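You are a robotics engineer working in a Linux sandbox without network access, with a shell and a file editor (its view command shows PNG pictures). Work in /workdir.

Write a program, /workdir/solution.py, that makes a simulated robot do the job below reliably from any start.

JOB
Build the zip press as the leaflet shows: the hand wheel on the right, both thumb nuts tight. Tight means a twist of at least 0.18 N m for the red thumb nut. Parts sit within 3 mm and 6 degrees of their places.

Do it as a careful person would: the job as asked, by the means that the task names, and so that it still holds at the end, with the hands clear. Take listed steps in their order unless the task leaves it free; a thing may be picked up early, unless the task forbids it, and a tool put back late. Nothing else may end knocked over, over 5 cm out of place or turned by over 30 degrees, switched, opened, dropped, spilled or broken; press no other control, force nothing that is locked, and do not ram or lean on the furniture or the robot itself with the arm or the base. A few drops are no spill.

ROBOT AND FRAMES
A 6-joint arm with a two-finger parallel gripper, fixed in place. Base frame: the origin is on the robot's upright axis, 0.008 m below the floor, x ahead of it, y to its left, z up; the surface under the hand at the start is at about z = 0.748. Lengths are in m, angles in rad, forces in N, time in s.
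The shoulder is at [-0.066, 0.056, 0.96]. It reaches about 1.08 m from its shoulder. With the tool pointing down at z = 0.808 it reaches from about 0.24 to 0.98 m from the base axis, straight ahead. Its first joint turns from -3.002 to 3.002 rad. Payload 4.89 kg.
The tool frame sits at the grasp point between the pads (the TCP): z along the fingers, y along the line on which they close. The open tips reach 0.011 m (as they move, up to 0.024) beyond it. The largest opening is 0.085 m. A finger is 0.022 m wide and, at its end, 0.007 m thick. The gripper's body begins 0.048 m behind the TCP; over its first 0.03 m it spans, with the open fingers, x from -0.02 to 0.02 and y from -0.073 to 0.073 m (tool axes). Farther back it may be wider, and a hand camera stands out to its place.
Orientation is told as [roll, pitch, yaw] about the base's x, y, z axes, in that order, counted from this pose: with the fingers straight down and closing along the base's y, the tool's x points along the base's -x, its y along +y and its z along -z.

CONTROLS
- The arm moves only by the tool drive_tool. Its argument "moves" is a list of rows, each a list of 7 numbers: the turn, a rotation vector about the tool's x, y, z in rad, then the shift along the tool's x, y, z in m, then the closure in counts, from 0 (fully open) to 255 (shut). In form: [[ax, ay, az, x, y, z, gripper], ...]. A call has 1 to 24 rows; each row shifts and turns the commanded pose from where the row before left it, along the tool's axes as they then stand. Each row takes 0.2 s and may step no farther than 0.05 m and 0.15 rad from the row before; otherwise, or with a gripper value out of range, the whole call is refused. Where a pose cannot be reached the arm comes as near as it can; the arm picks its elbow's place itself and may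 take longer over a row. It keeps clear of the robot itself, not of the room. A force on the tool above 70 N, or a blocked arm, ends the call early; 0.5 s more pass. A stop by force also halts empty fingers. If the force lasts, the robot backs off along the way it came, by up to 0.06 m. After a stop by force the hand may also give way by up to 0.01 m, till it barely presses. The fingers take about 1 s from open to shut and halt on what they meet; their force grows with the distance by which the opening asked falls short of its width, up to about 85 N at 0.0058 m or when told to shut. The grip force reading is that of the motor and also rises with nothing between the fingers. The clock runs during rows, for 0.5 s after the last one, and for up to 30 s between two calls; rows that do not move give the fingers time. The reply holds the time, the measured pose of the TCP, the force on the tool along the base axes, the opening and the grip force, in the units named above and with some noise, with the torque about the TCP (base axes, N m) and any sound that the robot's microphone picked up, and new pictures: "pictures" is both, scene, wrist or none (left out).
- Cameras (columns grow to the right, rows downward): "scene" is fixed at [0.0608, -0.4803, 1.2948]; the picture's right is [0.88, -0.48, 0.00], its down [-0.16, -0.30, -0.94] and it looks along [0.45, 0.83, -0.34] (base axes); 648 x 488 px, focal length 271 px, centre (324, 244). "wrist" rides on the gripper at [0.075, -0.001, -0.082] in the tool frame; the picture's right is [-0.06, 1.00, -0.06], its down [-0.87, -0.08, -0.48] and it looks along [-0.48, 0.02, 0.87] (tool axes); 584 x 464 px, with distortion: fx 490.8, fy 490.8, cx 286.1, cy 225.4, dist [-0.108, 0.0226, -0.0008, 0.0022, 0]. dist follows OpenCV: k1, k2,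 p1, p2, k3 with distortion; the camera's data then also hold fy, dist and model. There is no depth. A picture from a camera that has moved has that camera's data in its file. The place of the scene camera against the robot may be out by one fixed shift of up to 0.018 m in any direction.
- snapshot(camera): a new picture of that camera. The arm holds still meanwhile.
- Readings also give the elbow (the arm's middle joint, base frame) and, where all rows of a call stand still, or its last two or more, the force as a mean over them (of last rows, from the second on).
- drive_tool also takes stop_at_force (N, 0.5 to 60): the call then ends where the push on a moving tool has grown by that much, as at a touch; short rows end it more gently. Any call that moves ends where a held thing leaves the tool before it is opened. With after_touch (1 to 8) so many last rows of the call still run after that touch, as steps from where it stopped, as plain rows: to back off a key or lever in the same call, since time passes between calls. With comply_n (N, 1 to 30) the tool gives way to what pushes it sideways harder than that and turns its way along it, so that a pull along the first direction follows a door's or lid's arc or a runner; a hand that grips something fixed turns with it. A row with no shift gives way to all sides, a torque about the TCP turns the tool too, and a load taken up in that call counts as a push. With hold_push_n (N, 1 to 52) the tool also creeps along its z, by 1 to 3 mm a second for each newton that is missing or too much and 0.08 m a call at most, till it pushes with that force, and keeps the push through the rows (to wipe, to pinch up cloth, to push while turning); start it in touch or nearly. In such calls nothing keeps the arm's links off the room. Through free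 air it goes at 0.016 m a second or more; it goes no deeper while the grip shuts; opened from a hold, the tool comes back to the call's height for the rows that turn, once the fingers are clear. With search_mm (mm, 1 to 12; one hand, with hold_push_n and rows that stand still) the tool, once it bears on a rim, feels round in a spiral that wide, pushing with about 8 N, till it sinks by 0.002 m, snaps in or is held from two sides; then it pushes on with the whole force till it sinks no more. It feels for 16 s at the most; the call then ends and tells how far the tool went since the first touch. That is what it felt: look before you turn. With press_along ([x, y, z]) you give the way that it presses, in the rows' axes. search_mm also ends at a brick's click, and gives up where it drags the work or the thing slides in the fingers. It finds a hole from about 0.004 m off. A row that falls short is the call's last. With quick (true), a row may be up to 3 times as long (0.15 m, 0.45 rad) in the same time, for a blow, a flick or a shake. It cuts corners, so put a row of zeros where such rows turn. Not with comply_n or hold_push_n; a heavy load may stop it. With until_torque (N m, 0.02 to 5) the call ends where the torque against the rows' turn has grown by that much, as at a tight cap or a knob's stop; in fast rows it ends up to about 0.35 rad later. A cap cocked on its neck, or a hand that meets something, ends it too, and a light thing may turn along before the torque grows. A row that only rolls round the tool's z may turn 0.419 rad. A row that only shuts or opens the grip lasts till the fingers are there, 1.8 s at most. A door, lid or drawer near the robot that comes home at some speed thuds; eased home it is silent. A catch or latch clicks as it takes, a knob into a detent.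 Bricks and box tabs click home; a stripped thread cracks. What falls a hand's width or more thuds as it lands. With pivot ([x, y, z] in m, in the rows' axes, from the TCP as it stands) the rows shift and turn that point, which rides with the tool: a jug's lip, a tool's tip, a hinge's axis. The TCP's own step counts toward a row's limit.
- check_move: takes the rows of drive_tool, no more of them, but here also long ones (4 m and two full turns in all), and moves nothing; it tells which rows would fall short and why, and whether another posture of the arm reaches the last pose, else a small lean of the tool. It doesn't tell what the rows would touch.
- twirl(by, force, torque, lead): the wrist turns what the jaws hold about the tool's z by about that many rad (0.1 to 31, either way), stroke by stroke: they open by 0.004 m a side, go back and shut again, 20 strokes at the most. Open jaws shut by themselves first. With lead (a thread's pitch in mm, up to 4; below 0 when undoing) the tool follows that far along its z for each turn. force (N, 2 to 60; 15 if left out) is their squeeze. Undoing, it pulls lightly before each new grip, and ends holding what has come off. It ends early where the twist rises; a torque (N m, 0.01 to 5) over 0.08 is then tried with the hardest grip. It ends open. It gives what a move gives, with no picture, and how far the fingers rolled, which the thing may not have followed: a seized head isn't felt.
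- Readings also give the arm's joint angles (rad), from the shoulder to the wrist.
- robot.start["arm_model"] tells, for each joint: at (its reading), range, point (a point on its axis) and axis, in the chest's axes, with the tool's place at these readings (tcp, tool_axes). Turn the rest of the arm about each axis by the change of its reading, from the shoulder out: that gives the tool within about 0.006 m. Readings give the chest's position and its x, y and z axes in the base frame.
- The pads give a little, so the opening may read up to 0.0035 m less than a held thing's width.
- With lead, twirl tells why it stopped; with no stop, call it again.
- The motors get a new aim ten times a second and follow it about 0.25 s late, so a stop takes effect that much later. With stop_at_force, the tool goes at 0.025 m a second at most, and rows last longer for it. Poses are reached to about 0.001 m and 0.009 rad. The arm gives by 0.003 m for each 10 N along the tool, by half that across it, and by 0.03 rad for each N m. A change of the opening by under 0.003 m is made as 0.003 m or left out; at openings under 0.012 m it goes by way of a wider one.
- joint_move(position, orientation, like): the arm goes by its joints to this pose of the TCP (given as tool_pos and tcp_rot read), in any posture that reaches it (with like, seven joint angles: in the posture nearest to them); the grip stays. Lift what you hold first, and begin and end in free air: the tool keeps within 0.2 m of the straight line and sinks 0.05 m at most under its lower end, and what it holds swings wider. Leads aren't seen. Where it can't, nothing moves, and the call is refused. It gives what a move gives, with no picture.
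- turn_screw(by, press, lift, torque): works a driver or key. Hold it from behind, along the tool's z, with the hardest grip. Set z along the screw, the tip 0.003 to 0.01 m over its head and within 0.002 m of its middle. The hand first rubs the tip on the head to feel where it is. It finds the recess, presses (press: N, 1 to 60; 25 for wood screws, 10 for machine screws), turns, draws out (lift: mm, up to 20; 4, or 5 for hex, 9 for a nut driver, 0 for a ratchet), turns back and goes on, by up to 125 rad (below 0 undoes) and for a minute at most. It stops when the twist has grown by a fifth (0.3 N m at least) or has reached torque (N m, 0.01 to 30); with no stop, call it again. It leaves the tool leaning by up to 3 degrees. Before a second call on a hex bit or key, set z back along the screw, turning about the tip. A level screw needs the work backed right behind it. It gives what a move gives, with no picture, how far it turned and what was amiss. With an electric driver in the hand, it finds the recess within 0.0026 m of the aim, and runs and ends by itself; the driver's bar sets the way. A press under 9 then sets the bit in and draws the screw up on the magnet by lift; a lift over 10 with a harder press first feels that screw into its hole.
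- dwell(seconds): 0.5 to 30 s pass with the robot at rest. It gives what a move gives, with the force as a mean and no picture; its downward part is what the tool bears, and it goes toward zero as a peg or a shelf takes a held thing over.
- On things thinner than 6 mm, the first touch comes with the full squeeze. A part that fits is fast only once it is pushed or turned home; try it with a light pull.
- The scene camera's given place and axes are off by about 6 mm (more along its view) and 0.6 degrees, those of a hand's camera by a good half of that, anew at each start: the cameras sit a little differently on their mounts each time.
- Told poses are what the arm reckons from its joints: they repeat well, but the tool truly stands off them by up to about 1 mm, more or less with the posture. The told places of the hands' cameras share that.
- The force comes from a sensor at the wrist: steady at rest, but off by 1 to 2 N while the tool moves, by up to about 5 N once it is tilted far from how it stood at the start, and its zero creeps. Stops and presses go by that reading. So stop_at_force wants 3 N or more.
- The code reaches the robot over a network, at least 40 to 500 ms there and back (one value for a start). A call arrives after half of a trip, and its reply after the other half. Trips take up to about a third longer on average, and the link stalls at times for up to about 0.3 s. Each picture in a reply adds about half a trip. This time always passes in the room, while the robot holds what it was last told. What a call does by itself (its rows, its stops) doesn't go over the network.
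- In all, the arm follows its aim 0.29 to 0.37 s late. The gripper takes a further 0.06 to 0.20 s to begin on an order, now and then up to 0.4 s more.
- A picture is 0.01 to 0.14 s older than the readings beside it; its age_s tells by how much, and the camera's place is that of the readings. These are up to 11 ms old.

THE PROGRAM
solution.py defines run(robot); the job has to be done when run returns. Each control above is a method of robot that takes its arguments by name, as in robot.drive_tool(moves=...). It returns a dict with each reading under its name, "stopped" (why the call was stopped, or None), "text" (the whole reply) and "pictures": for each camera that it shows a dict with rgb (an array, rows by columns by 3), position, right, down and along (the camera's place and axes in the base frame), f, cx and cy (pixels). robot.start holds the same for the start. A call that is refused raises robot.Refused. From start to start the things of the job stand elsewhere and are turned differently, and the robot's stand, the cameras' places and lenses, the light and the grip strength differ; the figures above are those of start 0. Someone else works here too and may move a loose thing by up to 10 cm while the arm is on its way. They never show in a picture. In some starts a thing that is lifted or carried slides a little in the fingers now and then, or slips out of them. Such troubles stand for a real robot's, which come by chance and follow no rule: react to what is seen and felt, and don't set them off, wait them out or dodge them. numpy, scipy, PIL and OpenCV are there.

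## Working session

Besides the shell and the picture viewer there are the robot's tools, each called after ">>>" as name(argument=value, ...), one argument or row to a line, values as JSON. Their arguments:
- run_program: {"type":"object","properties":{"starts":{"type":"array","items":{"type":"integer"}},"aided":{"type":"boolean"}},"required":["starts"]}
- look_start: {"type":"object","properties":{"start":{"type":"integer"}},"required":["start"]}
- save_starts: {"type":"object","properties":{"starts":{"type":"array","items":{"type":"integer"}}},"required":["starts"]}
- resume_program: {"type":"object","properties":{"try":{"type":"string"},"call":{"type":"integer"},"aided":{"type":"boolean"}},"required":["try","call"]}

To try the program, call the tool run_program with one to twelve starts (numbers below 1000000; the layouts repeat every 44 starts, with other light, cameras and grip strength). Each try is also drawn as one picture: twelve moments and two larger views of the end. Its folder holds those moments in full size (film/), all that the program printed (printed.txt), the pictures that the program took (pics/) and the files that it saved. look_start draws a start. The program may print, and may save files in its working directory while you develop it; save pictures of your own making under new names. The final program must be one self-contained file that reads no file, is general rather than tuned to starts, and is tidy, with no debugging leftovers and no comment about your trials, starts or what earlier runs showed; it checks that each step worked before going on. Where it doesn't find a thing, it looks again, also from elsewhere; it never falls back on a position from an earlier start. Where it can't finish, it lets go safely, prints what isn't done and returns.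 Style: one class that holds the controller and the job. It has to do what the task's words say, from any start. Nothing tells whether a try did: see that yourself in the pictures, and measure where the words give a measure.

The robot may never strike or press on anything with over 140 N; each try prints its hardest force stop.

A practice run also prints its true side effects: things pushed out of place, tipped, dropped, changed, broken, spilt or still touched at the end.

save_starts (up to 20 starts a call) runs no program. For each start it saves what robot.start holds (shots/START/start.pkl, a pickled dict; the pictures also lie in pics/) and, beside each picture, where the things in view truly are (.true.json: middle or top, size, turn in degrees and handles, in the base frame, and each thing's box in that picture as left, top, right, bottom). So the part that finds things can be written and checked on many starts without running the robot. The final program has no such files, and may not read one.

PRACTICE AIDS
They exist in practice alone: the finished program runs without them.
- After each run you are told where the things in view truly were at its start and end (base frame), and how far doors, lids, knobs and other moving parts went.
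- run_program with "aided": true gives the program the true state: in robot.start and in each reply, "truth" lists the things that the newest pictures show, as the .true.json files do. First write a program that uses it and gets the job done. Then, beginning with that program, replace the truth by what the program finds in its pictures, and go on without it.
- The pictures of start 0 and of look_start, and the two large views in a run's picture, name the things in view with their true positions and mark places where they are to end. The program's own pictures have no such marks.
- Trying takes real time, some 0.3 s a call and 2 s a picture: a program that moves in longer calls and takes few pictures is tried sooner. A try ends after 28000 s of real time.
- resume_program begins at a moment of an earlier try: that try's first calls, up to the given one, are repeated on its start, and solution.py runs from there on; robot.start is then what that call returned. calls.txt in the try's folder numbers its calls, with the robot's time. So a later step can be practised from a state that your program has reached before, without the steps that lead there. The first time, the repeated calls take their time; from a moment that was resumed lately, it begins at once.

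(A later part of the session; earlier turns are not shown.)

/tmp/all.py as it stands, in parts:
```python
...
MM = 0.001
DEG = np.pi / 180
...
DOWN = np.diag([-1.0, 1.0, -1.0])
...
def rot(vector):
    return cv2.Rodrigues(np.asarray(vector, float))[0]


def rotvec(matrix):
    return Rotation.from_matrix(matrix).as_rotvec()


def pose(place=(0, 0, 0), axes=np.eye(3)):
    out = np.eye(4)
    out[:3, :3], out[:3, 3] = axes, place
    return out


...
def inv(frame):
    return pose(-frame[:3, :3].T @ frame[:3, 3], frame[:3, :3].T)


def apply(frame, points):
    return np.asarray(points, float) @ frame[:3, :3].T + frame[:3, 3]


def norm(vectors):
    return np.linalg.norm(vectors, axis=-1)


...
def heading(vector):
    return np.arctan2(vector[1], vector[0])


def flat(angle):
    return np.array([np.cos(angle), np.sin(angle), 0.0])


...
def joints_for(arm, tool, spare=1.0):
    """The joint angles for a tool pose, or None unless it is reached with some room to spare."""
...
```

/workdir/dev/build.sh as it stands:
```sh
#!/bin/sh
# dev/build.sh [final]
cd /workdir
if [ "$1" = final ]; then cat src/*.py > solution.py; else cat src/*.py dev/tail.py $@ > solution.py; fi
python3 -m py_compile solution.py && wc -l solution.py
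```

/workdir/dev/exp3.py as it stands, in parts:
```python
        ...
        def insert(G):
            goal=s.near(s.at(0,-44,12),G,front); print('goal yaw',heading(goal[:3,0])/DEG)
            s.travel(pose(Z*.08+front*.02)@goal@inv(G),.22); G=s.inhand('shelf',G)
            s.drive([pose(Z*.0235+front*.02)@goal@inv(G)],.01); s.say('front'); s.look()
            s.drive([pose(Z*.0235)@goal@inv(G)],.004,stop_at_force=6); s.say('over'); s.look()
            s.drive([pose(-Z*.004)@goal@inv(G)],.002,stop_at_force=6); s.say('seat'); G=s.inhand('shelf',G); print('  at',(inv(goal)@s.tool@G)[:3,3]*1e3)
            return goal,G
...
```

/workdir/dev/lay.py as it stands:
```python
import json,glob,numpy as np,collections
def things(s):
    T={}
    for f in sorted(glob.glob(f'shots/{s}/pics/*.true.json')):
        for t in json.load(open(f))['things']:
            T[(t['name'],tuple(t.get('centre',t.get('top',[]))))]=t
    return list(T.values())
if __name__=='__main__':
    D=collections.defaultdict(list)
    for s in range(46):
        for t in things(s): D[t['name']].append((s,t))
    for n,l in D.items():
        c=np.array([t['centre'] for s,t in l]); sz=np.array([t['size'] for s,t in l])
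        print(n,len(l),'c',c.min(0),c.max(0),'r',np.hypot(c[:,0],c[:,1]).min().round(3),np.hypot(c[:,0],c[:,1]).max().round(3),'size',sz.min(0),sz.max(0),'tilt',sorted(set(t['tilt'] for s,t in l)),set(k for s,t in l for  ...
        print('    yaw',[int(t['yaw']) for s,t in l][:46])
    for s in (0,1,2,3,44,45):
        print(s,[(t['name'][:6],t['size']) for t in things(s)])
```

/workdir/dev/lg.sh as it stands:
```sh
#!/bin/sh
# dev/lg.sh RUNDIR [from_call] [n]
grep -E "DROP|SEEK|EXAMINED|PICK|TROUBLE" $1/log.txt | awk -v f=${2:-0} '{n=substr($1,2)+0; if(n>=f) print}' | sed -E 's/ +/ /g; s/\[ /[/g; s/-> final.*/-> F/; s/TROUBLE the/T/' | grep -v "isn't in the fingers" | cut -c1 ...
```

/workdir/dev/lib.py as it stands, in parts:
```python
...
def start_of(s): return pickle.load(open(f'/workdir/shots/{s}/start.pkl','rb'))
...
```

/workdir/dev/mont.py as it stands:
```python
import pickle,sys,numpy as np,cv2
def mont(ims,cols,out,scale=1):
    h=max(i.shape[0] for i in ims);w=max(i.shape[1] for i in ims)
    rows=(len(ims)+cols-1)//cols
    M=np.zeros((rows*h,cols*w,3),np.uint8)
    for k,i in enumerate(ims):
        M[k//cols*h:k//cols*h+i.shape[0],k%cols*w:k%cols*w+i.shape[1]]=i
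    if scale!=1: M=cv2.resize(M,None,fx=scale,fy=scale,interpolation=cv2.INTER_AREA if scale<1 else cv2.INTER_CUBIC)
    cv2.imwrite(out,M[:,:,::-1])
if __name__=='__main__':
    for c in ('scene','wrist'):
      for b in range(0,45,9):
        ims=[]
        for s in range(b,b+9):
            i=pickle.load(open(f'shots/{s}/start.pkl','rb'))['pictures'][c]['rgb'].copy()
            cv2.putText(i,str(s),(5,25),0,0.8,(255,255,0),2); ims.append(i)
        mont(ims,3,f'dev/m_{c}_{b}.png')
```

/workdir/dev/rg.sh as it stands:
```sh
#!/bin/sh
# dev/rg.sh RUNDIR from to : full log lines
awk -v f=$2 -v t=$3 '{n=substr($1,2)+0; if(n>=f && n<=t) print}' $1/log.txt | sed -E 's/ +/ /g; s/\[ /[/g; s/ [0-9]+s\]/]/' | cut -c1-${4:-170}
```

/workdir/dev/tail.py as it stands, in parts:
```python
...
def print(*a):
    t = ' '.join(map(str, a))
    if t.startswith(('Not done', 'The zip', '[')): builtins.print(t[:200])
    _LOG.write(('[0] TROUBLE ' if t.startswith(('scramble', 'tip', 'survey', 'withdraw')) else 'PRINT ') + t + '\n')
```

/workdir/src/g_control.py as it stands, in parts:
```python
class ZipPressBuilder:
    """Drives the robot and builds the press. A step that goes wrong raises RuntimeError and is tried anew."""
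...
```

```bash
cd /workdir && dev/lg.sh runs/022_start67 0 200 | grep -v EXAMINED | head -80; echo; dev/lg.sh runs/022_start65 500 200 | tail -30
```

```text
[40 p20 84s] PICK bridge [224.7 184.6 -0. ] yaw21 tip0 tilt0 w49/61 cost2.1 -> PARK [-350. -270. 0.] yaw42 tip0
[56 p24 124s] PICK orange [-287.6 -2.8 30.5] yaw15 tip0 tilt0 w29/41 cost1.4 -> PARK [315. -270. 14.4] yaw42 tip0
[72 p28 162s] PICK silver [231.1 -92.2 30.5] yaw11 tip0 tilt0 w29/41 cost2.6 -> PARK [269.8 70.8 16.8] yaw42 tip3
[93 p35 206s] PICK shelf [-71. 120.5 0. ] yaw5 tip0 tilt0 w4/16 cost2.6 -> PARK [350. 10. 0.] yaw42 tip0
[109 p39 242s] PICK nut [-86.1 -96.2 -0. ] yaw42 tip0 tilt0 w26/38 cost1.7 -> PARK [-350. -130. -0.] yaw42 tip0
[124 p43 271s] PICK nut [-87.1 63.3 0. ] yaw41 tip0 tilt0 w26/38 cost1.6 -> PARK [245. -200. -0.] yaw42 tip0
[140 p47 304s] PICK block [32.7 58.6 0. ] yaw80 tip0 tilt0 w28/40 cost2.4 -> PARK [-140. 80. 0.] yaw42 tip0
[155 p51 332s] PICK block [-247.5 -109. -0. ] yaw-52 tip0 tilt0 w20/32 cost2.2 -> PARK [0. 115. -0.] yaw42 tip0
[170 p55 364s] PICK bridge [-349.3 -269.9 -0. ] yaw42 tip0 tilt0 w49/61 cost3.7 -> PARK [-315. -270. 0.] yaw42 tip0
[185 p59 393s] PICK orange [314.5 -272.1 14.4] yaw42 tip0 tilt0 w29/41 cost3.8 -> PARK [350. -270. 14.4] yaw42 tip0
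[200 p63 418s] PICK-PRESS silver [270. 70.6 16.8] yaw42 tip3
[0] TROUBLE scramble: no plan
[203 p64 422s] PICK-PRESS silver [269.8 70.3 16.8] yaw42 tip3
[0] TROUBLE scramble: no plan
[206 p65 426s] PICK-PRESS silver [270.1 70.4 16.8] yaw42 tip3
[0] TROUBLE scramble: no plan
[209 p66 430s] PICK-PRESS silver [270. 70.3 16.8] yaw42 tip3
[0] TROUBLE scramble: no plan
[211 p67 433s] PICK shelf [349.3 9.9 -0. ] yaw42 tip0 tilt0 w4/16 cost2.7 -> PARK [-210. -95. 0.] yaw42 tip0
[227 p71 469s] PICK nut [-350. -130.3 -0. ] yaw43 tip0 tilt0 w26/38 cost2.0 -> PARK [-280. 115. 0.] yaw42 tip0
[242 p75 500s] PICK nut [245.2 -200.6 -0. ] yaw42 tip0 tilt0 w26/38 cost1.4 -> PARK [350. 10. 0.] yaw42 tip0
[257 p79 530s] PICK block [-139.4 79.7 0. ] yaw42 tip0 tilt0 w20/32 cost2.1 -> PARK [280. -200. 0.] yaw42 tip0
[275 p83 572s] PICK block [0.9 115.4 0. ] yaw42 tip0 tilt0 w20/32 cost2.3 -> PARK [105. -165. 0.] yaw42 tip0
[290 p87 603s] PICK bridge [-314.6 -270.6 -0. ] yaw42 tip0 tilt35 w49/61 cost18.1 -> PARK [-349.5 -155.4 73.7] yaw-86 tip90
[307 p91 641s] PICK orange [350. -271.4 14.4] yaw42 tip0 tilt0 w29/41 cost2.9 -> PARK [-280. -270. 14.4] yaw42 tip0
[0] TROUBLE scramble: a move ended early (it fell short)
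[0] TROUBLE scramble: a move ended early (it fell short)
[0] TROUBLE scramble: a move ended early (it fell short)
[0] TROUBLE scramble: a move ended early (it fell short)
[321 p93 673s] SEEK orange
[0] TROUBLE scramble: a move ended early (it fell short)
[0] TROUBLE scramble: a move ended early (it fell short)
[0] TROUBLE scramble: a move ended early (it fell short)
[0] TROUBLE scramble: a move ended early (it fell short)
[328 p93 686s] SEEK orange
[0] TROUBLE scramble: a move ended early (it fell short)
[384 p115 873s] PICK shelf [-210.4 -95.6 -0. ] yaw42 tip0 tilt0 w4/16 cost2.9 -> PARK [70. 115. 0.] yaw42 tip0
[400 p119 905s] PICK nut [-279.5 115.9 0. ] yaw41 tip0 tilt0 w26/38 cost1.4 -> PARK [-245. -130. 0.] yaw87 tip0
[415 p123 935s] PICK nut [350.7 9.3 -0. ] yaw42 tip0 tilt0 w26/38 cost2.2 -> PARK [-70. 115. 0.] yaw42 tip0
[431 p127 970s] PICK block [280.2 -201.1 -0. ] yaw42 tip0 tilt0 w20/32 cost2.2 -> PARK [-175. 115. 0.] yaw42 tip0
[448 p131 1009s] PICK block [104.6 -165.4 -0. ] yaw42 tip0 tilt0 w20/32 cost2.2 -> PARK [-280. 115. 0.] yaw42 tip0
[464 p135 1045s] PICK bridge [-349.5 -154.7 73.7] yaw-85 tip90 tilt35 w49/61 cost6.1 -> PARK [-350. -270. 0.] yaw42 tip0
[477 p138 1076s] SEEK orange
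[0] TROUBLE scramble: a move ended early (it fell short)
[485 p141 1094s] SEEK orange
[0] TROUBLE scramble: a move ended early (it fell short)
[487 p141 1099s] SEEK orange
[0] TROUBLE scramble: a move ended early (it fell short)
[495 p144 1116s] SEEK orange
[0] TROUBLE scramble: a move ended early (it fell short)
[503 p147 1136s] SEEK orange
[518 p154 1170s] PICK silver [270.1 70.4 16.8] yaw42 tip3 tilt0 w29/41 cost2.7 -> PARK [339.8 -279.2 16.8] yaw42 tip3
[534 p158 1204s] PICK shelf [69.3 115.6 -0. ] yaw42 tip0 tilt0 w4/16 cost2.7 -> PARK [280. 80. 0.] yaw42 tip0
[549 p162 1235s] PICK nut [-245.1 -129.4 -0. ] yaw43 tip0 tilt0 w26/38 cost1.7 -> PARK [70. 115. 0.] yaw42 tip0
[557 p164 1259s] SEEK nut
[572 p171 1293s] PICK nut [2.5 125.3 0. ] yaw42 tip0 tilt0 w26/38 cost1.6 -> PARK [350. 10. 0.] yaw42 tip0
[587 p175 1323s] PICK nut [-69.8 114.8 0. ] yaw40 tip0 tilt0 w26/38 cost1.8 -> PARK [70. 115. 0.] yaw42 tip0
[602 p179 1352s] PICK block [-174.6 115.2 0. ] yaw42 tip0 tilt0 w20/32 cost1.5 -> PARK [-245. -130. 0.] yaw42 tip0
[617 p183 1381s] PICK block [-279.8 114.5 0. ] yaw42 tip0 tilt0 w20/32 cost1.9 -> PARK [-140. 80. 0.] yaw42 tip0

[509 p151 1018s] PICK-PRESS silver [339.1 -278.3 16.9] yaw39 tip3
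[516 p152 1035s] PICK-PRESS silver [338.8 -278.9 16.9] yaw38 tip3
[523 p153 1052s] PICK-PRESS silver [338.4 -279.4 16.9] yaw39 tip3
[530 p154 1069s] PICK-PRESS silver [338.1 -279.6 16.9] yaw38 tip3
[542 p158 1096s] EXAMINED shelf [175. -270. 0.] yaw39 tip0
[542 p158 1096s] PICK shelf [175. -270. 0.] yaw39 tip0 tilt20 w49/61 cost17.2 -> PARK [155.7 -152.5 34.4] yaw38 tip75
[557 p162 1128s] PICK nut [-174.9 80.5 -0. ] yaw40 tip0 tilt0 w26/38 cost1.9 -> PARK [-140. -200. -0.] yaw38 tip0
[572 p166 1156s] PICK nut [280.5 -200.8 -0. ] yaw41 tip0 tilt0 w26/38 cost1.7 -> PARK [-175. 80. 0.] yaw38 tip0
[581 p168 1181s] SEEK nut
[594 p174 1209s] EXAMINED nut [90.7 151.2 5.4] yaw-46 tip47
[596 p175 1213s] PICK nut [90.6 151.2 5.4] yaw-45 tip47 tilt0 w26/38 cost3.6 -> PARK [-175. 80. 0.] yaw-142 tip0
[613 p179 1257s] PICK block [174.6 9.3 -0. ] yaw39 tip0 tilt0 w21/33 cost2.5 -> PARK [-245. 45. 0.] yaw38 tip0
[629 p183 1289s] PICK block [-244.3 -200.3 -0. ] yaw39 tip0 tilt0 w21/33 cost2.3 -> PARK [175. 10. 0.] yaw38 tip0
```

```bash
cd /workdir && dev/rg.sh runs/022_start67 305 335 260
```

```text
[307 p91] match orange 0.79 v1 g8 [350. -271.4 14.4] yaw42 tip0
[307 p91] match block 0.84 v1 g1 [279.9 -201.1 -0. ] yaw42 tip0 moved [-0.1 -1.1 -0. ]
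[307 p91] PICK orange [350. -271.4 14.4] yaw42 tip0 tilt0 w29/41 cost2.9 -> PARK [-280. -270. 14.4] yaw42 tip0
[309 p92] match orange 0.83 v1 g1 [349.8 -271. 14.4] yaw42 tip0 moved [-0.2 0.4 -0. ]
[310 p92] drive12 [6] [351.7 -269.8 30.5] F[-0.1 -0.5 0.2] w41.3 g0 
[311 p92] drive1 [] [351.5 -269.7 30.7] F[0.2 -0.7 -0.1] w28.1 g32 
[312 p93] hold 0.86 w-0.8 at [2.3 0.1 16.4] d[-1.6 0.1 1.4] [-0.1 -0. -0.1]
[313 p93] drive2 [20] [351.7 -269.8 38.3] F[-0.2 -0.6 -2.4] w28.1 g32 
[315 p93] drive24 [] [-92.6 -291.3 140.4] F[0.7 -0. -2.3] w28.1 g32 ["out of reach, approached as far as the arm can: row 8 (row 8: the arm would meet the robot's body; short by 0.006 m and 0.0 rad)"]
[316 p93] drive5 [20] [-92.3 -291.4 140.3] F[0.2 -0.2 -2.1] w28.1 g32 ["out of reach, approached as far as the arm can: row 1 (row 1: the arm would meet the robot's body; short by 0.004 m and 0.0 rad)"]
[317 p93] drive18 [] [-95.6 -294.8 136.1] F[0.3 -0.3 -1.9] w28.1 g32 ["out of reach, approached as far as the arm can: row 2 (row 2: the arm would meet the robot's body; short by 0.011 m and 0.0 rad)"]
[318 p93] drive5 [20] [-95.4 -294.6 136.1] F[0.2 -0.2 -1.9] w28.1 g32 ["out of reach, approached as far as the arm can: row 1 (row 1: the arm would meet the robot's body; short by 0.005 m and 0.0 rad)"]
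[319 p93] drive18 [] [-96. -295.5 135.6] F[0.3 -0.4 -1.6] w28.1 g32 ["out of reach, approached as far as the arm can: row 2 (row 2: the arm would meet the robot's body; short by 0.015 m and 0.0 rad)"]
[320 p93] drive6 [20] [-96. -295.4 135.7] F[0.3 -0.4 -1.8] w28.1 g32 ["out of reach, approached as far as the arm can: row 1 (row 1: the arm would meet the robot's body; short by 0.004 m and 0.0 rad)"]
[321 p93] drive14 [] [-96. -295.4 135.7] F[0.5 -0.6 -1.9] w28.1 g32 ["out of reach, approached as far as the arm can: row 2 (row 2: the arm would meet the robot's body; short by 0.022 m and 0.0 rad)"]
[321 p93] SEEK orange
[322 p93] drive24 [] [-96. -295.3 135.7] F[0.4 -0.3 0.2] w85.1 g0 ["out of reach, approached as far as the arm can: row 2 (row 2: the arm would meet the robot's body; short by 0.013 m and 0.052 rad)", 'heard: thud']
[323 p93] drive6 [20] [-96. -295.3 135.7] F[0.5 -0.2 -0. ] w85.1 g0 ["out of reach, approached as far as the arm can: row 1 (row 1: the arm would meet the robot's body; short by 0.004 m and 0.0 rad)"]
[324 p93] drive14 [] [-96. -295.3 135.7] F[0.4 -0.2 -0.1] w85.1 g0 ["out of reach, approached as far as the arm can: row 2 (row 2: the arm would meet the robot's body; short by 0.022 m and 0.0 rad)"]
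[325 p93] drive6 [20] [-96. -295.3 135.7] F[0.5 -0.5 -0.3] w85.1 g0 ["out of reach, approached as far as the arm can: row 1 (row 1: the arm would meet the robot's body; short by 0.004 m and 0.0 rad)"]
[326 p93] drive14 [] [-96. -295.3 135.7] F[0.3 -0.4 -0.1] w85.1 g0 ["out of reach, approached as far as the arm can: row 2 (row 2: the arm would meet the robot's body; short by 0.022 m and 0.0 rad)"]
[327 p93] drive6 [20] [-96. -295.3 135.7] F[0.6 -0.5 -0.1] w85.1 g0 ["out of reach, approached as far as the arm can: row 1 (row 1: the arm would meet the robot's body; short by 0.004 m and 0.0 rad)"]
[328 p93] drive14 [] [-96. -295.3 135.7] F[0.2 -0.4 -0.1] w85.1 g0 ["out of reach, approached as far as the arm can: row 2 (row 2: the arm would meet the robot's body; short by 0.022 m and 0.0 rad)"]
[328 p93] SEEK orange
[335 p96] match orange 0.32 v3 g4 [250.8 -111. 30.5] yaw14 tip0
[335 p96] match orange 0.41 v3 g6 [235.6 -109.2 14.4] yaw6 tip0
[335 p96] EXAMINE orange [235.6 -109.2 14.4] yaw6 tip0
```

```bash
cd /workdir && cat src/e_arm.py src/f_kinds.py; cat dev/tail.py
```

```text
# ---------------------------------------------------------------- the arm's kinematics (elbow up, wrist down)

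def read_arm(start):
    """Link lengths and joint ranges from the robot's own model."""
    model = start['arm_model']
    points, axes = np.array(model['point']), np.array(model['axis'])
    across = np.eye(3) - np.outer(axes[1], axes[1])
    return Record(base=start['chest position'] + points[0], upper=norm(across @ (points[3] - points[1])),
                  fore=norm(across @ (points[4] - points[3])), offset=(points[6] - points[0]) @ axes[1],
                  wrist=abs((points[6] - points[5]) @ axes[5]), hand=(model['tcp'] - points[5]) @ axes[6],
                  limits=np.delete(model['range'], 2, axis=0))


def arm_at(arm, joints):
    """The tool's pose at these joint angles, and points along the forearm and the wrist."""
    q1, q2, q3, q4, q5, q6 = joints
    out, wrist = flat(q1), rot(Z * q1) @ rot(Y * (q2 + q3 - q4))
    axes = wrist @ rot(X * (np.pi / 2 - q5)) @ DOWN @ rot(Z * q6)
    elbow = arm.base + arm.upper * (out * np.sin(q2) + Z * np.cos(q2))
    first = elbow + arm.fore * (out * np.sin(q2 + q3) + Z * np.cos(q2 + q3))
    second = first + arm.offset * wrist[:, 1]
    return (pose(second + arm.wrist * wrist[:, 0] + arm.hand * axes[:, 2], axes),
            np.vstack([np.linspace(elbow, first, 9), np.linspace(first, second, 4)]))


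def joints_for(arm, tool, spare=1.0):
    """The joint angles for a tool pose, or None unless it is reached with some room to spare."""
    centre = tool[:3, 3] - arm.hand * tool[:3, 2] - arm.base
    if norm(centre[:2]) < 0.2 + 0.08 * spare:
        return None
    q1 = heading(centre) - np.arcsin(arm.offset / norm(centre[:2]))
    out, aside = flat(q1), flat(q1 + np.pi / 2)
    link = unit(np.cross(tool[:3, 2], aside))
    far, high = (centre - arm.wrist * link) @ out, (centre - arm.wrist * link)[2]
    span = np.hypot(far, high)
    if not 0.17 + 0.05 * spare < span < arm.upper + arm.fore - 0.005 * spare:
        return None
    q3 = np.arccos((span ** 2 - arm.upper ** 2 - arm.fore ** 2) / (2 * arm.upper * arm.fore))
    q2 = np.arctan2(far, high) - np.arctan2(arm.fore * np.sin(q3), arm.upper + arm.fore * np.cos(q3))
    joints = np.array([q1, q2, q3, q2 + q3 + np.arctan2(link[2], link @ out), np.arccos(tool[:3, 2] @ aside),
                       np.arctan2(link @ tool[:3, 1], -link @ tool[:3, 0])])
    inside = np.all((joints > arm.limits[:, 0] + 0.1 * spare) & (joints < arm.limits[:, 1] - 0.1 * spare))
    return joints if inside and np.sin(joints[4]) > 0.4 * spare else None


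def closure_for(opening):
    return float(np.clip(round(255 * (1 - opening / FULL_OPENING)), 0, 255))


# ---------------------------------------------------------------- the things of the job

def make_kind(label, solids, step, colour, tinted=slice(None), turns=2, span=2 * np.pi, ups=(Z,), pinches=(),
              tilt=0, lean=5):
    """What is known of a kind of thing.

    colour is that of its tinted solids. It looks the same so many turns round its z, and may be found turned within
    span. ups are its own directions that can point up as it lies; it is righted by turning it to earlier ones. The
    hand may be tilted by tilt degrees as it fits the thing, and may lean sideways by lean degrees as it takes it.
    """
    return Record(label=label, solids=solids, step=step, colour=colour, tinted=tinted, turns=turns, span=span,
                  ups=ups, pinches=pinches, tilt=tilt * DEG, lean=lean)


def make_pinch(middle, axis, width, depths, cost=0.0):
    """A way to hold a thing: the jaws close along an axis on a width, their tips a depth beyond its middle (mm)."""
    return Record(middle=np.array(middle) * MM, axis=axis, width=width * MM, depths=np.array(depths) * MM, cost=cost)


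ANY_HUE = (0, 360)
STRONG_COLOUR = (ANY_HUE, (0.3, 1), (0.15, 9))
ROLLER_PINCHES = [make_pinch((x, 0, 0), Y, 29.4, (9,), abs(x - 4) / 40) for x in (4, 25, -20)]
KINDS = {
    'frame': make_kind('press frame', frame_solids(), 3, ((100, 200), (0.2, 1), (0.1, 9)), turns=1),
    'leaflet': make_kind('leaflet', leaflet_solids(), 10, (ANY_HUE, (0, 1), (0, 9)), turns=1, span=60 * DEG),
    'tumbler': make_kind('tumbler', tumbler_solids(), 4, (ANY_HUE, (0, 0.3), (0, 9)), turns=24),
    'rest': make_kind('roller rest', rest_solids(), 4, STRONG_COLOUR),
    'block': make_kind('bearing block', block_solids(), 1.5, ((195, 250), (0.3, 1), (0.1, 9)),
                       ups=(Z, X, Y, -Z), tilt=22,
                       pinches=[make_pinch((0, 0, 15), X, 20.8, (0, -2.5, -5)),
                                make_pinch((0, 0, 15), Y, 29, (3, -1), 0.5),
                                make_pinch((0, 0, 15), Z, 30, (3, -1), 1)]),
    'silver': make_kind('drive roller', roller_solids(True), 2.5, (ANY_HUE, (0, 0.45), (0, 0.62)), slice(2, 3),
                        turns=1, ups=((7.3, 0, 137),), tilt=32, pinches=ROLLER_PINCHES),
    'orange': make_kind('rubber roller', roller_solids(False), 2.5, ((-5, 35), (0.42, 1), (0.35, 9)), slice(1),
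                        tilt=32, pinches=ROLLER_PINCHES),
    'bridge': make_kind('bridge plate', bridge_solids(), 2.5, ((30, 65), (0.45, 1), (0.4, 9)), slice(1),
                        ups=(Z, X, -Z, (0, 11.5, 16)), tilt=32,
                        pinches=[make_pinch((x, 0, 15.5), Y, 50, (9, 2, -5.5), x / 40) for x in (0, 18, 34, 55)]),
    'nut': make_kind('thumb nut', nut_solids(), 1.5, ((-25, 22), (0.42, 1), (0.2, 9)), slice(1), turns=24,
                     ups=(Z, (6, 0, 5.5), X, -Z), tilt=3,
                     pinches=[make_pinch((0, 0, 11), Y, 26, (7, 3, 0)), make_pinch((0, 0, 1), Y, 26, (5, 3.5), 3)]),
    'shelf': make_kind('feed shelf', shelf_solids(), 2.5, (ANY_HUE, (0, 0.27), (0.45, 9)), slice(1),
                       ups=(Z, (34, 0, 9), (0, 34, 5), -Z), tilt=8, lean=0,
                       pinches=[make_pinch((RAIL_X * side, -10, SHELF_TOP), X, 3.7, (3.7,)) for side in SIDES]
                       + [make_pinch((x, 0, 36), Y, 50, (9, 2), 1 + x / 40) for x in (0, 28)]
                       + [make_pinch((0, y, 11.5), X, 72, (6, -2), 2) for y in (0, 15)]
                       + [make_pinch((28, 0, 12), Y, 39, (6, 0), 2), make_pinch((28, 0, 18.5), Z, 37.1, (-4,), 2)]),
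}
ROLLERS = ('silver', 'orange')
PARTS = ('bridge', 'orange', 'silver', 'shelf', 'block', 'block', 'block', 'block', 'nut', 'nut')

FULL_OPENING, SQUEEZE = 0.085, 0.005
TABLE_GUESS = 0.745
FRAME_AREA = 0.018
WORK_X, WORK_Y = (-0.62, 0.62), (-0.38, 0.44)
LIKELY, CERTAIN = 0.46, 0.66
ANY_WAY = (0.01, 0.01, 0.01, 0.3, 0.3, 0.3)
LINK_RADIUS = 0.07
APPROACH, LIFT = 0.055, 0.008
SAFE_HEIGHT = 0.12
FREE_PACE, CARRYING_PACE = 0.045, 0.025
STEEPEST_TILT, LEAST_BITE = 58 * DEG, 22 * MM ** 2
PITCH, THREAD, TIGHTENING_TORQUE = 1 * MM, 6.5 * MM, 0.3


# ======== development logging ========
import pickle, time, traceback
np.set_printoptions(precision=1, suppress=True, linewidth=200)
_LOG = open('log.txt', 'w', buffering=1)
_STD = ('t','tool_pos','tcp_rot','contact_force','ft_torque','gripper_width','gripper_force','joint angles','elbow','chest position','chest axes',"joints allow a turn about the tool's z of",'mean force')
class _Robot:
    def __init__(s, robot): s.r = robot; s.start = robot.start; s.Refused = robot.Refused; s.n = 0; s.pic = 0; s.t = 0; s.b = None; s.notes = []
    def __getattr__(s, name):
        def call(**k):
            r = getattr(s.r, name)(**k); s.n += 1
            if name == 'snapshot': s.pic += 1; s.truth = r.get('truth'); s.truth = s.truth['things'] if isinstance(s.truth, dict) else s.truth; return r
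            if 'tool_pos' not in r: return r
            s.t = r['t']; F = s.b.frame if s.b.frame is not None else np.eye(4)
            extra = [l.split(': the force on the tool changed')[0][:160] for l in r['text'].split('\n') if l.split(':')[0] not in _STD]
            o = {a: b for a, b in k.items() if a != 'moves'}
            if extra or o or len(k.get('moves', [])) == 1:
                s.log(f"   {name[:5]}{len(k.get('moves', []))} {list(o.values())} {apply(inv(F), r['tool_pos'])*1e3} F{F[:3,:3].T@r['contact_force']} w{r['gripper_width']*1e3:.1f} g{r['gripper_force']:.0f} {extra or ''}")
            return r
        return call
    def log(s, t): _LOG.write(f'[{s.n} p{s.pic} {s.t:.0f}s] {t}\n')
def _rel(b, P):
    Q = inv(b.frame) @ P
    return f'{Q[:3,3]*1e3} yaw{heading(Q[:3,0])/DEG:.0f} tip{angle_between(Q[:3,2], Z)/DEG:.0f}'
class _Dev(ZipPressBuilder):
    kept = []
    def look(s):
        v = super().look(); s.kept.append(dict(pic=s.robot.pic, width=s.width, hold=s.hold, held=s.held and s.held.name, things=[(t.name, t.place, t.loose) for t in s.things])); return v
    def survey(s):
        r = super().survey(); s.states[s.robot.n] = ('survey', pickle.dumps({k: v for k, v in vars(s).items() if k not in ('robot', 'states')})); s.robot.log(f'survey scale {s.scale:.4f} frame {s.frame[:3,3]*1e3} yaw {heading(s.frame[:3,0])/DEG:.1f} mount {s.mount_error[:3,3]*1e3} missing {[t.name for t in s.things if t.place is None]}'); return r
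    def match(s, thing, views, g, *a):
        r = super().match(thing, views, g, *a)
        if r.match > .3 or len(g) == 1: s.robot.log(f'  match {thing.name} {r.match:.2f} v{len(views)} g{len(g)} {_rel(s, r.place)}' + (f' moved {s.frame[:3,:3].T@(r.place-g[0])[:3,3]*1e3}' if len(g) == 1 else ''))
        return r
    exams = []
    def examine(s, part, hint):
        p = s.robot.pic; last = part.last; s.robot.log(f'EXAMINE {part.name} {_rel(s, hint)}'); r = super().examine(part, hint)
        s.exams.append(dict(index=[i for i, t in enumerate(s.things) if t is part][0], hint=hint, last=last, pics=list(range(p + 1, s.robot.pic + 1)), result=part.place if r else None))
        s.robot.log(f"EXAMINED {part.name} {_rel(s, part.place) if r else 'no'}"); return r
    def press_down(s, part):
        s.robot.log(f'PICK-PRESS {part.name} {_rel(s, part.place)}'); return super().press_down(part)
    def seek(s, part):
        s.robot.log(f'SEEK {part.name}'); return super().seek(part)
    def measure_hold(s, *a):
        w = s.held_width; G = s.hold; global fit; f0 = fit; ms = []
        def f(*a, **k): r = f0(*a, **k); ms.append(r[1]); return r
        fit = f
        try: return super().measure_hold(*a)
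        finally: fit = f0; s.robot.log(f'  hold {max(ms or [0]):.2f} w{(s.width-w)*1e3:.1f} at {s.hold[:3,3]*1e3} d{(s.hold-G)[:3,3]*1e3} {rotvec(s.hold[:3,:3]@G[:3,:3].T)/DEG}')
    def grip(s, part, g):
        s.robot.log(f"PICK {part.name} {_rel(s, part.place)} tilt{angle_between(g.tool[:3,2],-Z)/DEG:.0f} w{g.width*1e3:.0f}/{g.opening*1e3:.0f} cost{g.cost:.1f} -> {'final' if g.target.final else 'PARK'} {_rel(s, g.target.place)}")
        if not g.target.final: s.robot.notes.append('park ' + part.name)
        return super().grip(part, g)
    def lower(s, part, t):
        r = super().lower(part, t); s.robot.log(f'  lowered {(inv(t.place)@s.tool@s.hold)[:3,3]*1e3}'); return r
    def advance(s, t):
        s.robot.log('STEP ' + t.label); s.states[s.robot.n] = (t.label, pickle.dumps({k: v for k, v in vars(s).items() if k not in ('robot', 'states')}))
        try: return super().advance(t)
        except RuntimeError as e: s.robot.log(f'TROUBLE {e}'); raise
def run(robot):
    r = _Robot(robot); r.b = b = _Dev(r); b.states = {}; t = time.process_time()
    try: b.build()
    finally:
        print([len(r.notes)], 'parks, cpu', round(time.process_time() - t))
        if b.frame is not None: print('frame', (b.frame[:3,3]*1e3), round(heading(b.frame[:3,0])/DEG, 1), round(b.scale, 3))
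        pickle.dump(dict(states=b.states, kept=b.kept, exams=b.exams), open('log.pkl', 'wb'))
import builtins
def print(*a):
    t = ' '.join(map(str, a))
    if t.startswith(('Not done', 'The zip', '[')): builtins.print(t[:200])
    _LOG.write(('[0] TROUBLE ' if t.startswith(('scramble', 'tip', 'survey', 'withdraw')) else 'PRINT ') + t + '\n')
```

```bash
cd /workdir && grep -h "survey scale" runs/022_start67/log.txt; grep -l "robot's body" runs/*/log.txt; sed -n '312,332p' runs/022_start67/calls.txt | cut -c1-220; cat dev/lib.py; cat dev/res.py
```

```text
[37 p19 62s] survey scale 0.9823 frame [438.1 440.6 743.3] yaw -41.9 mount [-0.9 -0.3  5.1] missing []
runs/022_start67/log.txt
312 650.5 s snapshot
313 651.9 s drive_tool
314 661.2 s drive_tool
315 663.8 s drive_tool
316 664.8 s drive_tool
317 667.0 s drive_tool
318 667.9 s drive_tool
319 670.1 s drive_tool
320 671.1 s drive_tool
321 673.4 s drive_tool
322 676.1 s drive_tool
323 677.0 s drive_tool
324 679.3 s drive_tool
325 680.3 s drive_tool
326 682.6 s drive_tool
327 683.5 s drive_tool
328 685.7 s drive_tool
329 692.0 s drive_tool
330 694.0 s drive_tool
331 694.2 s snapshot
332 699.7 s drive_tool
import os
os.environ['OPENBLAS_NUM_THREADS']='1'
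import pickle,glob,sys,os
sys.path.insert(0,'/workdir/dev')
from mont import mont
_src=''.join(open(f).read() for f in sorted(glob.glob('/workdir/src/*.py'))); open('/tmp/all.py','w').write(_src); exec(compile(_src,'/tmp/all.py','exec')); cv2.setNumThreads(1)
np.set_printoptions(precision=3,suppress=True,linewidth=200)
def mkview(p):
    u,_,v=np.linalg.svd(np.array([p['right'],p['down'],p['along']]).T)
    cam=pose(p['position'],u@v)
    im=cv2.GaussianBlur(p['rgb'].astype(np.float32),(0,0),0.7)
    clear=np.zeros(im.shape[:2],np.uint8); clear[5:-5,5:-5]=1
    if 'dist' in p: clear[298:,:178]=0; clear[305:,495:]=0
    g=np.median(norm(im[:,1:]-im[:,:-1]))
    return Record(rgb=p['rgb'],image=im,told=cam,camera=cam.copy(),dist=np.array(p.get('dist',np.zeros(5)),float),clear=clear,fingers=(),grain=max(g,0.5),
       lens=np.array([[p['f'],0,p['cx']],[0,p.get('fy',p['f']),p['cy']],[0,0,1.]]))
def draw(view,shape,place,z=2,crop=True,others=(),im=None):
    if im is None:
        im=cv2.resize(view.rgb,None,fx=z,fy=z,interpolation=cv2.INTER_CUBIC); im=(255*(im/255.)**0.7).astype(np.uint8)
    seen=visible_edges(view,shape,place,others)
    if len(seen[0])==0: return im
    t=edge_terms(view,shape,place,seen,2)
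    for s,o,f in zip(t.spots,t.offset,t.found):
        c=(255,255,0) if f>0.5 and abs(o)<0.6 else (255,0,0) if f>.5 else (255,0,255)
        cv2.circle(im,tuple(np.round(((s+.5)*z-.5)*16).astype(int)),14,c,-1,cv2.LINE_AA,4)
    if crop:
        a=np.maximum((t.spots.min(0)-12)*z,0).astype(int); b=((t.spots.max(0)+12)*z).astype(int)
        im=im[a[1]:b[1],a[0]:b[0]]
    return im
_mk=mkview
def mkview(p):
    v=_mk(p); v.hsv=cv2.cvtColor((v.image/np.median(v.image[v.clear>0],0)).astype(np.float32),cv2.COLOR_RGB2HSV); return v
import json
from lay import things
LEAF={0:(0.664,0.733,0.877,-37),5:(0.995,-0.144,0.875,-92),34:(0.709,0.832,0.859,-42),8:(0.732,0.7,0.875,-40),1:(0.804,0.662,0.858,-56),2:(0.793,0.581,0.868,-45),9:(0.92,0.563,0.871,-34),12:(0.714,0.697,0.871,-51),14:(0.989,0.59,0.876,-51),15:(0.716,0.745,0.869,-35),17:(0.953,-0.232,0.88,-89),19:(0.851,0.697,0.882,-44),20:(0.944,0.483,0.877,-47),27:(0.766,0.786,0.871,-37),36:(0.885,0.739,0.873,-52)}
SURV={int(d.split('start')[1]):d for d in sorted(glob.glob('/workdir/runs/01[12]_start*'))}
def pictures(d):
    out=[]
    for f in sorted(glob.glob(d+'/pics/*_wrist.png'),key=lambda f:int(os.path.basename(f).split('_')[0]))[1:]:
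        p=json.load(open(f[:-3]+'json')); p['rgb']=cv2.imread(f)[:,:,::-1].copy(); out.append(p)
    return out
def start_of(s): return pickle.load(open(f'/workdir/shots/{s}/start.pkl','rb'))
def offline(s):
    b=ZipPressBuilder(Record(start=start_of(s))); V=[]
    for p in pictures(SURV[s]):
        b.robot.snapshot=lambda camera:{'pictures':{'wrist':p}}
        v=b.look(); v.rgb=p['rgb']; V.append(v)
    return b,V
def replay(d):
    """builder with the state at the first STEP of a run + function giving view pN with the things as they were then"""
    L=pickle.load(open(d+'/log.pkl','rb')); b=ZipPressBuilder(Record(start=start_of(int(d.split('start')[1])%44)))
    vars(b).update(pickle.loads(L['states'][min(L['states'])][1])); b.robot=Record()
    b.shapes={n:scaled(make_shape(k.solids,k.step),b.scale if n in ('frame','rest',*PARTS) else 1) for n,k in KINDS.items()}
    for t in b.things: t.shape=t.shape if t.name in('carton','leaflet') else b.shapes[t.name]
    for t in b.things: t.kind=KINDS.get(t.name)
    fs=sorted(glob.glob(d+'/pics/*.png'),key=lambda f:int(os.path.basename(f).split('_')[0])); fs=[f for f in fs if not os.path.basename(f).startswith('000')]
    def view(n):
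        k=[k for k in L['kept'] if k['pic']==n][0]; f=fs[n-1]
        p=json.load(open(f[:-3]+'json')); p['rgb']=cv2.imread(f)[:,:,::-1].copy()
        b.robot.snapshot=lambda camera:{'pictures':{'wrist':p}}; b.width=k['width']
        for t,(nm,pl,lo) in zip(b.things,k['things']): t.place=pl; t.loose=lo
        v=b.look(); v.rgb=p['rgb']; v.kept=k; return v
    return b,view
def rel(b,P):
    Q=inv(b.frame)@P
    return f'{(Q[:3,3]*1e3).round(1)} yaw{heading(Q[:3,0])/DEG:.0f} tip{angle_between(Q[:3,2], Z)/DEG:.0f}'
def state_at(d,call):
    """builder in the state of the first STEP at or after a call"""
    b,view=replay(d); L=pickle.load(open(d+'/log.pkl','rb')); k=min(k for k in L['states'] if k>=call); S=pickle.loads(L['states'][k][1])
    sh=b.shapes; vars(b).update(S); b.shapes=sh
    for t in b.things: t.shape=t.shape if t.name in('carton','leaflet') else b.shapes[t.name]; t.kind=KINDS.get(t.name)
    return b,view
# res.py RUNDIR CALL file : builds solution.py that restores the state saved at STEP call CALL and runs exp(b) from file
import sys,pickle,base64,zlib,os
L=pickle.load(open(sys.argv[1]+'/log.pkl','rb')); k=max(k for k in L['states'] if k<=int(sys.argv[2])); print('resume at call',k,L['states'][k][0])
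open('/tmp/res_tail.py','w').write(f'''
import base64, zlib, sys as _sys, io
class _U(pickle.Unpickler):
    def find_class(s, m, n): return globals()[n] if n in ('_Dev',) else super().find_class(m, n)
def run(robot):
    r = _Robot(robot); b = _Dev.__new__(_Dev); vars(b).update(_U(io.BytesIO(zlib.decompress(base64.b64decode({base64.b64encode(zlib.compress(L['states'][k][1]))!r})))).load())
    b.robot = r; r.b = b; r.n = {k}; b.states = {{}}
    for t in b.things: t.kind = KINDS.get(t.name)
    job = b.leaflet_steps(); job = job[[s.label for s in job].index({L['states'][k][0]!r}):]
    try: exp(b, job)
    finally: pickle.dump(dict(states=b.states, kept=b.kept, exams=b.exams), open('log.pkl', 'wb'))
'''+open(sys.argv[3]).read())
os.system('dev/build.sh /tmp/res_tail.py')
```

```bash
cd /workdir && cat > /tmp/t1.py <<'E'
import sys; sys.path.insert(0,'dev')
from lib import *
b=ZipPressBuilder(Record(start=start_of(67%44)))
F=pose((.4381,.4406,.7433),rot(Z*-41.9*DEG))
for p in [(-92.6,-291.3,140.4),(-96,-295.4,135.7),(351.7,-269.8,38),(-280,-270,30)]:
    q=apply(F,np.array(p)*MM); print(q, norm(q[:2]), norm((q-b.arm.base)[:2]))
print(b.arm)
print(start_of(0)['arm_model'])
E
python3 /tmp/t1.py; ls runs/022_start67 runs/022_start67/film
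```

```text
[0.175 0.286 0.884] 0.33478174878492967 0.3078627920007647
[0.169 0.285 0.879] 0.331392173022554 0.3052106620654735
[0.52  0.005 0.781] 0.519716322818442 0.45972042605232105
[0.049 0.427 0.773] 0.42947699192975314 0.4268611778403698
namespace(base=array([ 0.06, -0.  ,  0.96]), upper=np.float64(0.424958377031545), fore=np.float64(0.39196748560523353), offset=np.float64(0.13410899000000004), wrist=np.float64(0.09996019999999999), hand=np.float64(0.24201979), limits=array([[-2.967,  2.967],
       [-1.658,  1.955],
       [ 0.035,  2.862],
       [-1.152,  4.765],
       [-2.967,  2.967],
       [-3.054,  3.054]]))
{'at': [1.15, 0.25569, 0.0, 1.5057, 1.76104, 1.57097, 1.15035], 'range': [[-2.96706, 2.96706], [-1.65806, 1.95477], [0.0, 0.0], [0.03491, 2.86234], [-1.15192, 4.76475], [-2.96706, 2.96706], [-3.05433, 3.05433]], 'point': [[0.06, 0.0, 0.0], [-0.066, 0.0564, 0.0], [-0.066, 0.0564, 0.0], [0.0975, 0.1009, 0.4112], [0.2547, 0.4523, 0.337], [0.1388, 0.5042, 0.337], [0.1797, 0.5954, 0.2369]], 'axis': [[0.0, 0.0, 1.0], [-0.9128, 0.4085, 0.0], [0.0, 0.0, 0.0], [-0.9128, 0.4085, 0.0], [0.9128, -0.4085, 0.0], [-0.4085, -0.9128, 0.0002], [0.0001, -0.0003, -1.0]], 'slides': [False, False, False, False, False, False, False], 'tcp': [0.1797, 0.5954, 0.0949], 'tool_axes': [[-1.0, 0.0003, -0.0001], [0.0003, 1.0, -0.0003], [0.0001, -0.0003, -1.0]]}
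runs/022_start67:
calls.txt
film
film.png
log.pkl
log.txt
pics
printed.txt
solution.py

runs/022_start67/film:
00_0s.png
01_31s.png
02_90s.png
03_146s.png
04_218s.png
05_308s.png
06_479s.png
07_661s.png
08_877s.png
09_1030s.png
10_1209s.png
11_1410s.png
```

View /workdir/runs/022_start67/film/07_661s.png

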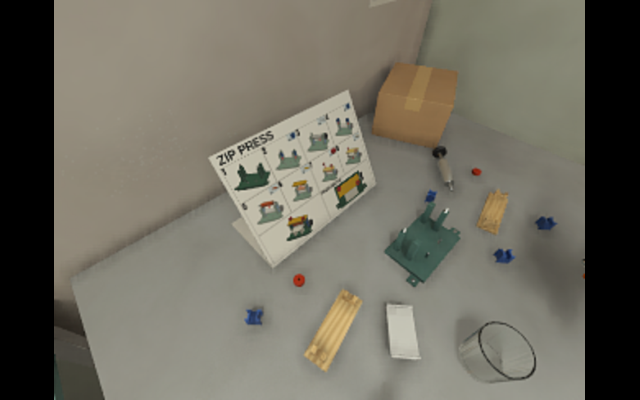

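```bash
cd /workdir && cat dev/build.sh && cat > dev/x_reach.py <<'E'


def run(robot):
    import re
    b = ZipPressBuilder(robot); out = open('reach.txt', 'w')
    for h in range(-100, 131, 20):
        for z in (0.8, 0.9, 1.05, 1.2, 1.35):
            for yaw in (0, 90):
                here = b.tool; rows = []; ps = []
                h0 = heading(b.tool[:3, 3] - b.arm.base) / DEG
                def P(r, h, z, yaw): return pose(np.r_[(b.arm.base + r * flat(h * DEG))[:2], z], rot(Z * (h + yaw) * DEG) @ DOWN)
                goals = [P(.55, h0 + (h - h0) * s, 1.05, yaw * s) for s in (0, .25, .5, .75, 1)] + [P(.5, h, z, yaw)] + [P(r, h, z, yaw) for r in np.arange(.48, .21, -.015)]
                for g in goals:
                    st, here = inv(here) @ g, g; rows.append([*rotvec(st[:3, :3]), *st[:3, 3], 0])
                try: t = robot.check_move(moves=np.array(rows).tolist())['text']
                except robot.Refused as e: t = 'REFUSED ' + str(e)
                m = re.search(r'row (\d+)', t); k = int(m.group(1)) - 1 if m else None
                j = joints_for(b.arm, goals[k], 0) if m else None
                out.write(f"h{h} z{z} yaw{yaw} r{norm((goals[k][:3,3]-b.arm.base)[:2]) if m else 0:.3f} {None if j is None else [round(float(x),2) for x in j]} {t[:200]!r}\n")
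    out.close()
E
dev/build.sh dev/x_reach.py
```

```text
#!/bin/sh
# dev/build.sh [final]
cd /workdir
if [ "$1" = final ]; then cat src/*.py > solution.py; else cat src/*.py dev/tail.py $@ > solution.py; fi
python3 -m py_compile solution.py && wc -l solution.py
1660 solution.py
```

>>> run_program(
  starts=[67],
)

```text
start 67: the program ran to its end; ended at 20 s after 120 calls; force stops 0; side effects: none; picture: runs/023_start67/film.png
truly, at the start (base frame, m): blue bearing block middle [0.581, 0.379, 0.758], turned 67.0 degrees; blue bearing block middle [0.502, 0.463, 0.758], turned 38.0 degrees; blue bearing block middle [0.181, 0.525, 0.758], turned 86.0 degrees; blue bearing block middle [0.223, 0.791, 0.758], turned -176.0 degrees; silver drive roller middle [0.56, 0.211, 0.773], turned -31.0 degrees; orange rubber roller middle [0.223, 0.631, 0.773], turned -27.0 degrees; yellow bridge plate middle [0.729, 0.428, 0.752], turned -21.0 degrees; white feed shelf middle [0.463, 0.58, 0.764], turned -37.0 degrees; red thumb nut middle [0.31, 0.427, 0.751], turned 67.0 degrees; red thumb nut middle [0.416, 0.546, 0.751], turned -14.0 degrees; leaflet middle [0.538, 0.72, 0.866], turned -40.0 degrees; tumbler middle [0.19, 0.366, 0.789], turned -2.0 degrees; wooden roller rest middle [0.223, 0.632, 0.76], turned -27.0 degrees; wooden roller rest middle [0.548, 0.217, 0.76], turned -31.0 degrees
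truly, at the end (base frame, m): blue bearing block middle [0.581, 0.379, 0.758], turned 67.0 degrees; blue bearing block middle [0.502, 0.463, 0.758], turned 38.0 degrees; blue bearing block middle [0.181, 0.525, 0.758], turned 86.0 degrees; blue bearing block middle [0.223, 0.791, 0.758], turned -176.0 degrees; silver drive roller middle [0.56, 0.211, 0.773], turned -31.0 degrees; orange rubber roller middle [0.223, 0.631, 0.773], turned -27.0 degrees; yellow bridge plate middle [0.729, 0.428, 0.752], turned -21.0 degrees; white feed shelf middle [0.463, 0.58, 0.764], turned -37.0 degrees; red thumb nut middle [0.31, 0.427, 0.751], turned 67.0 degrees; red thumb nut middle [0.416, 0.546, 0.751], turned -14.0 degrees; leaflet middle [0.538, 0.72, 0.866], turned -40.0 degrees; tumbler middle [0.19, 0.366, 0.789], turned -2.0 degrees; wooden roller rest middle [0.223, 0.632, 0.76], turned -27.0 degrees; wooden roller rest middle [0.548, 0.217, 0.76], turned -31.0 degrees
```

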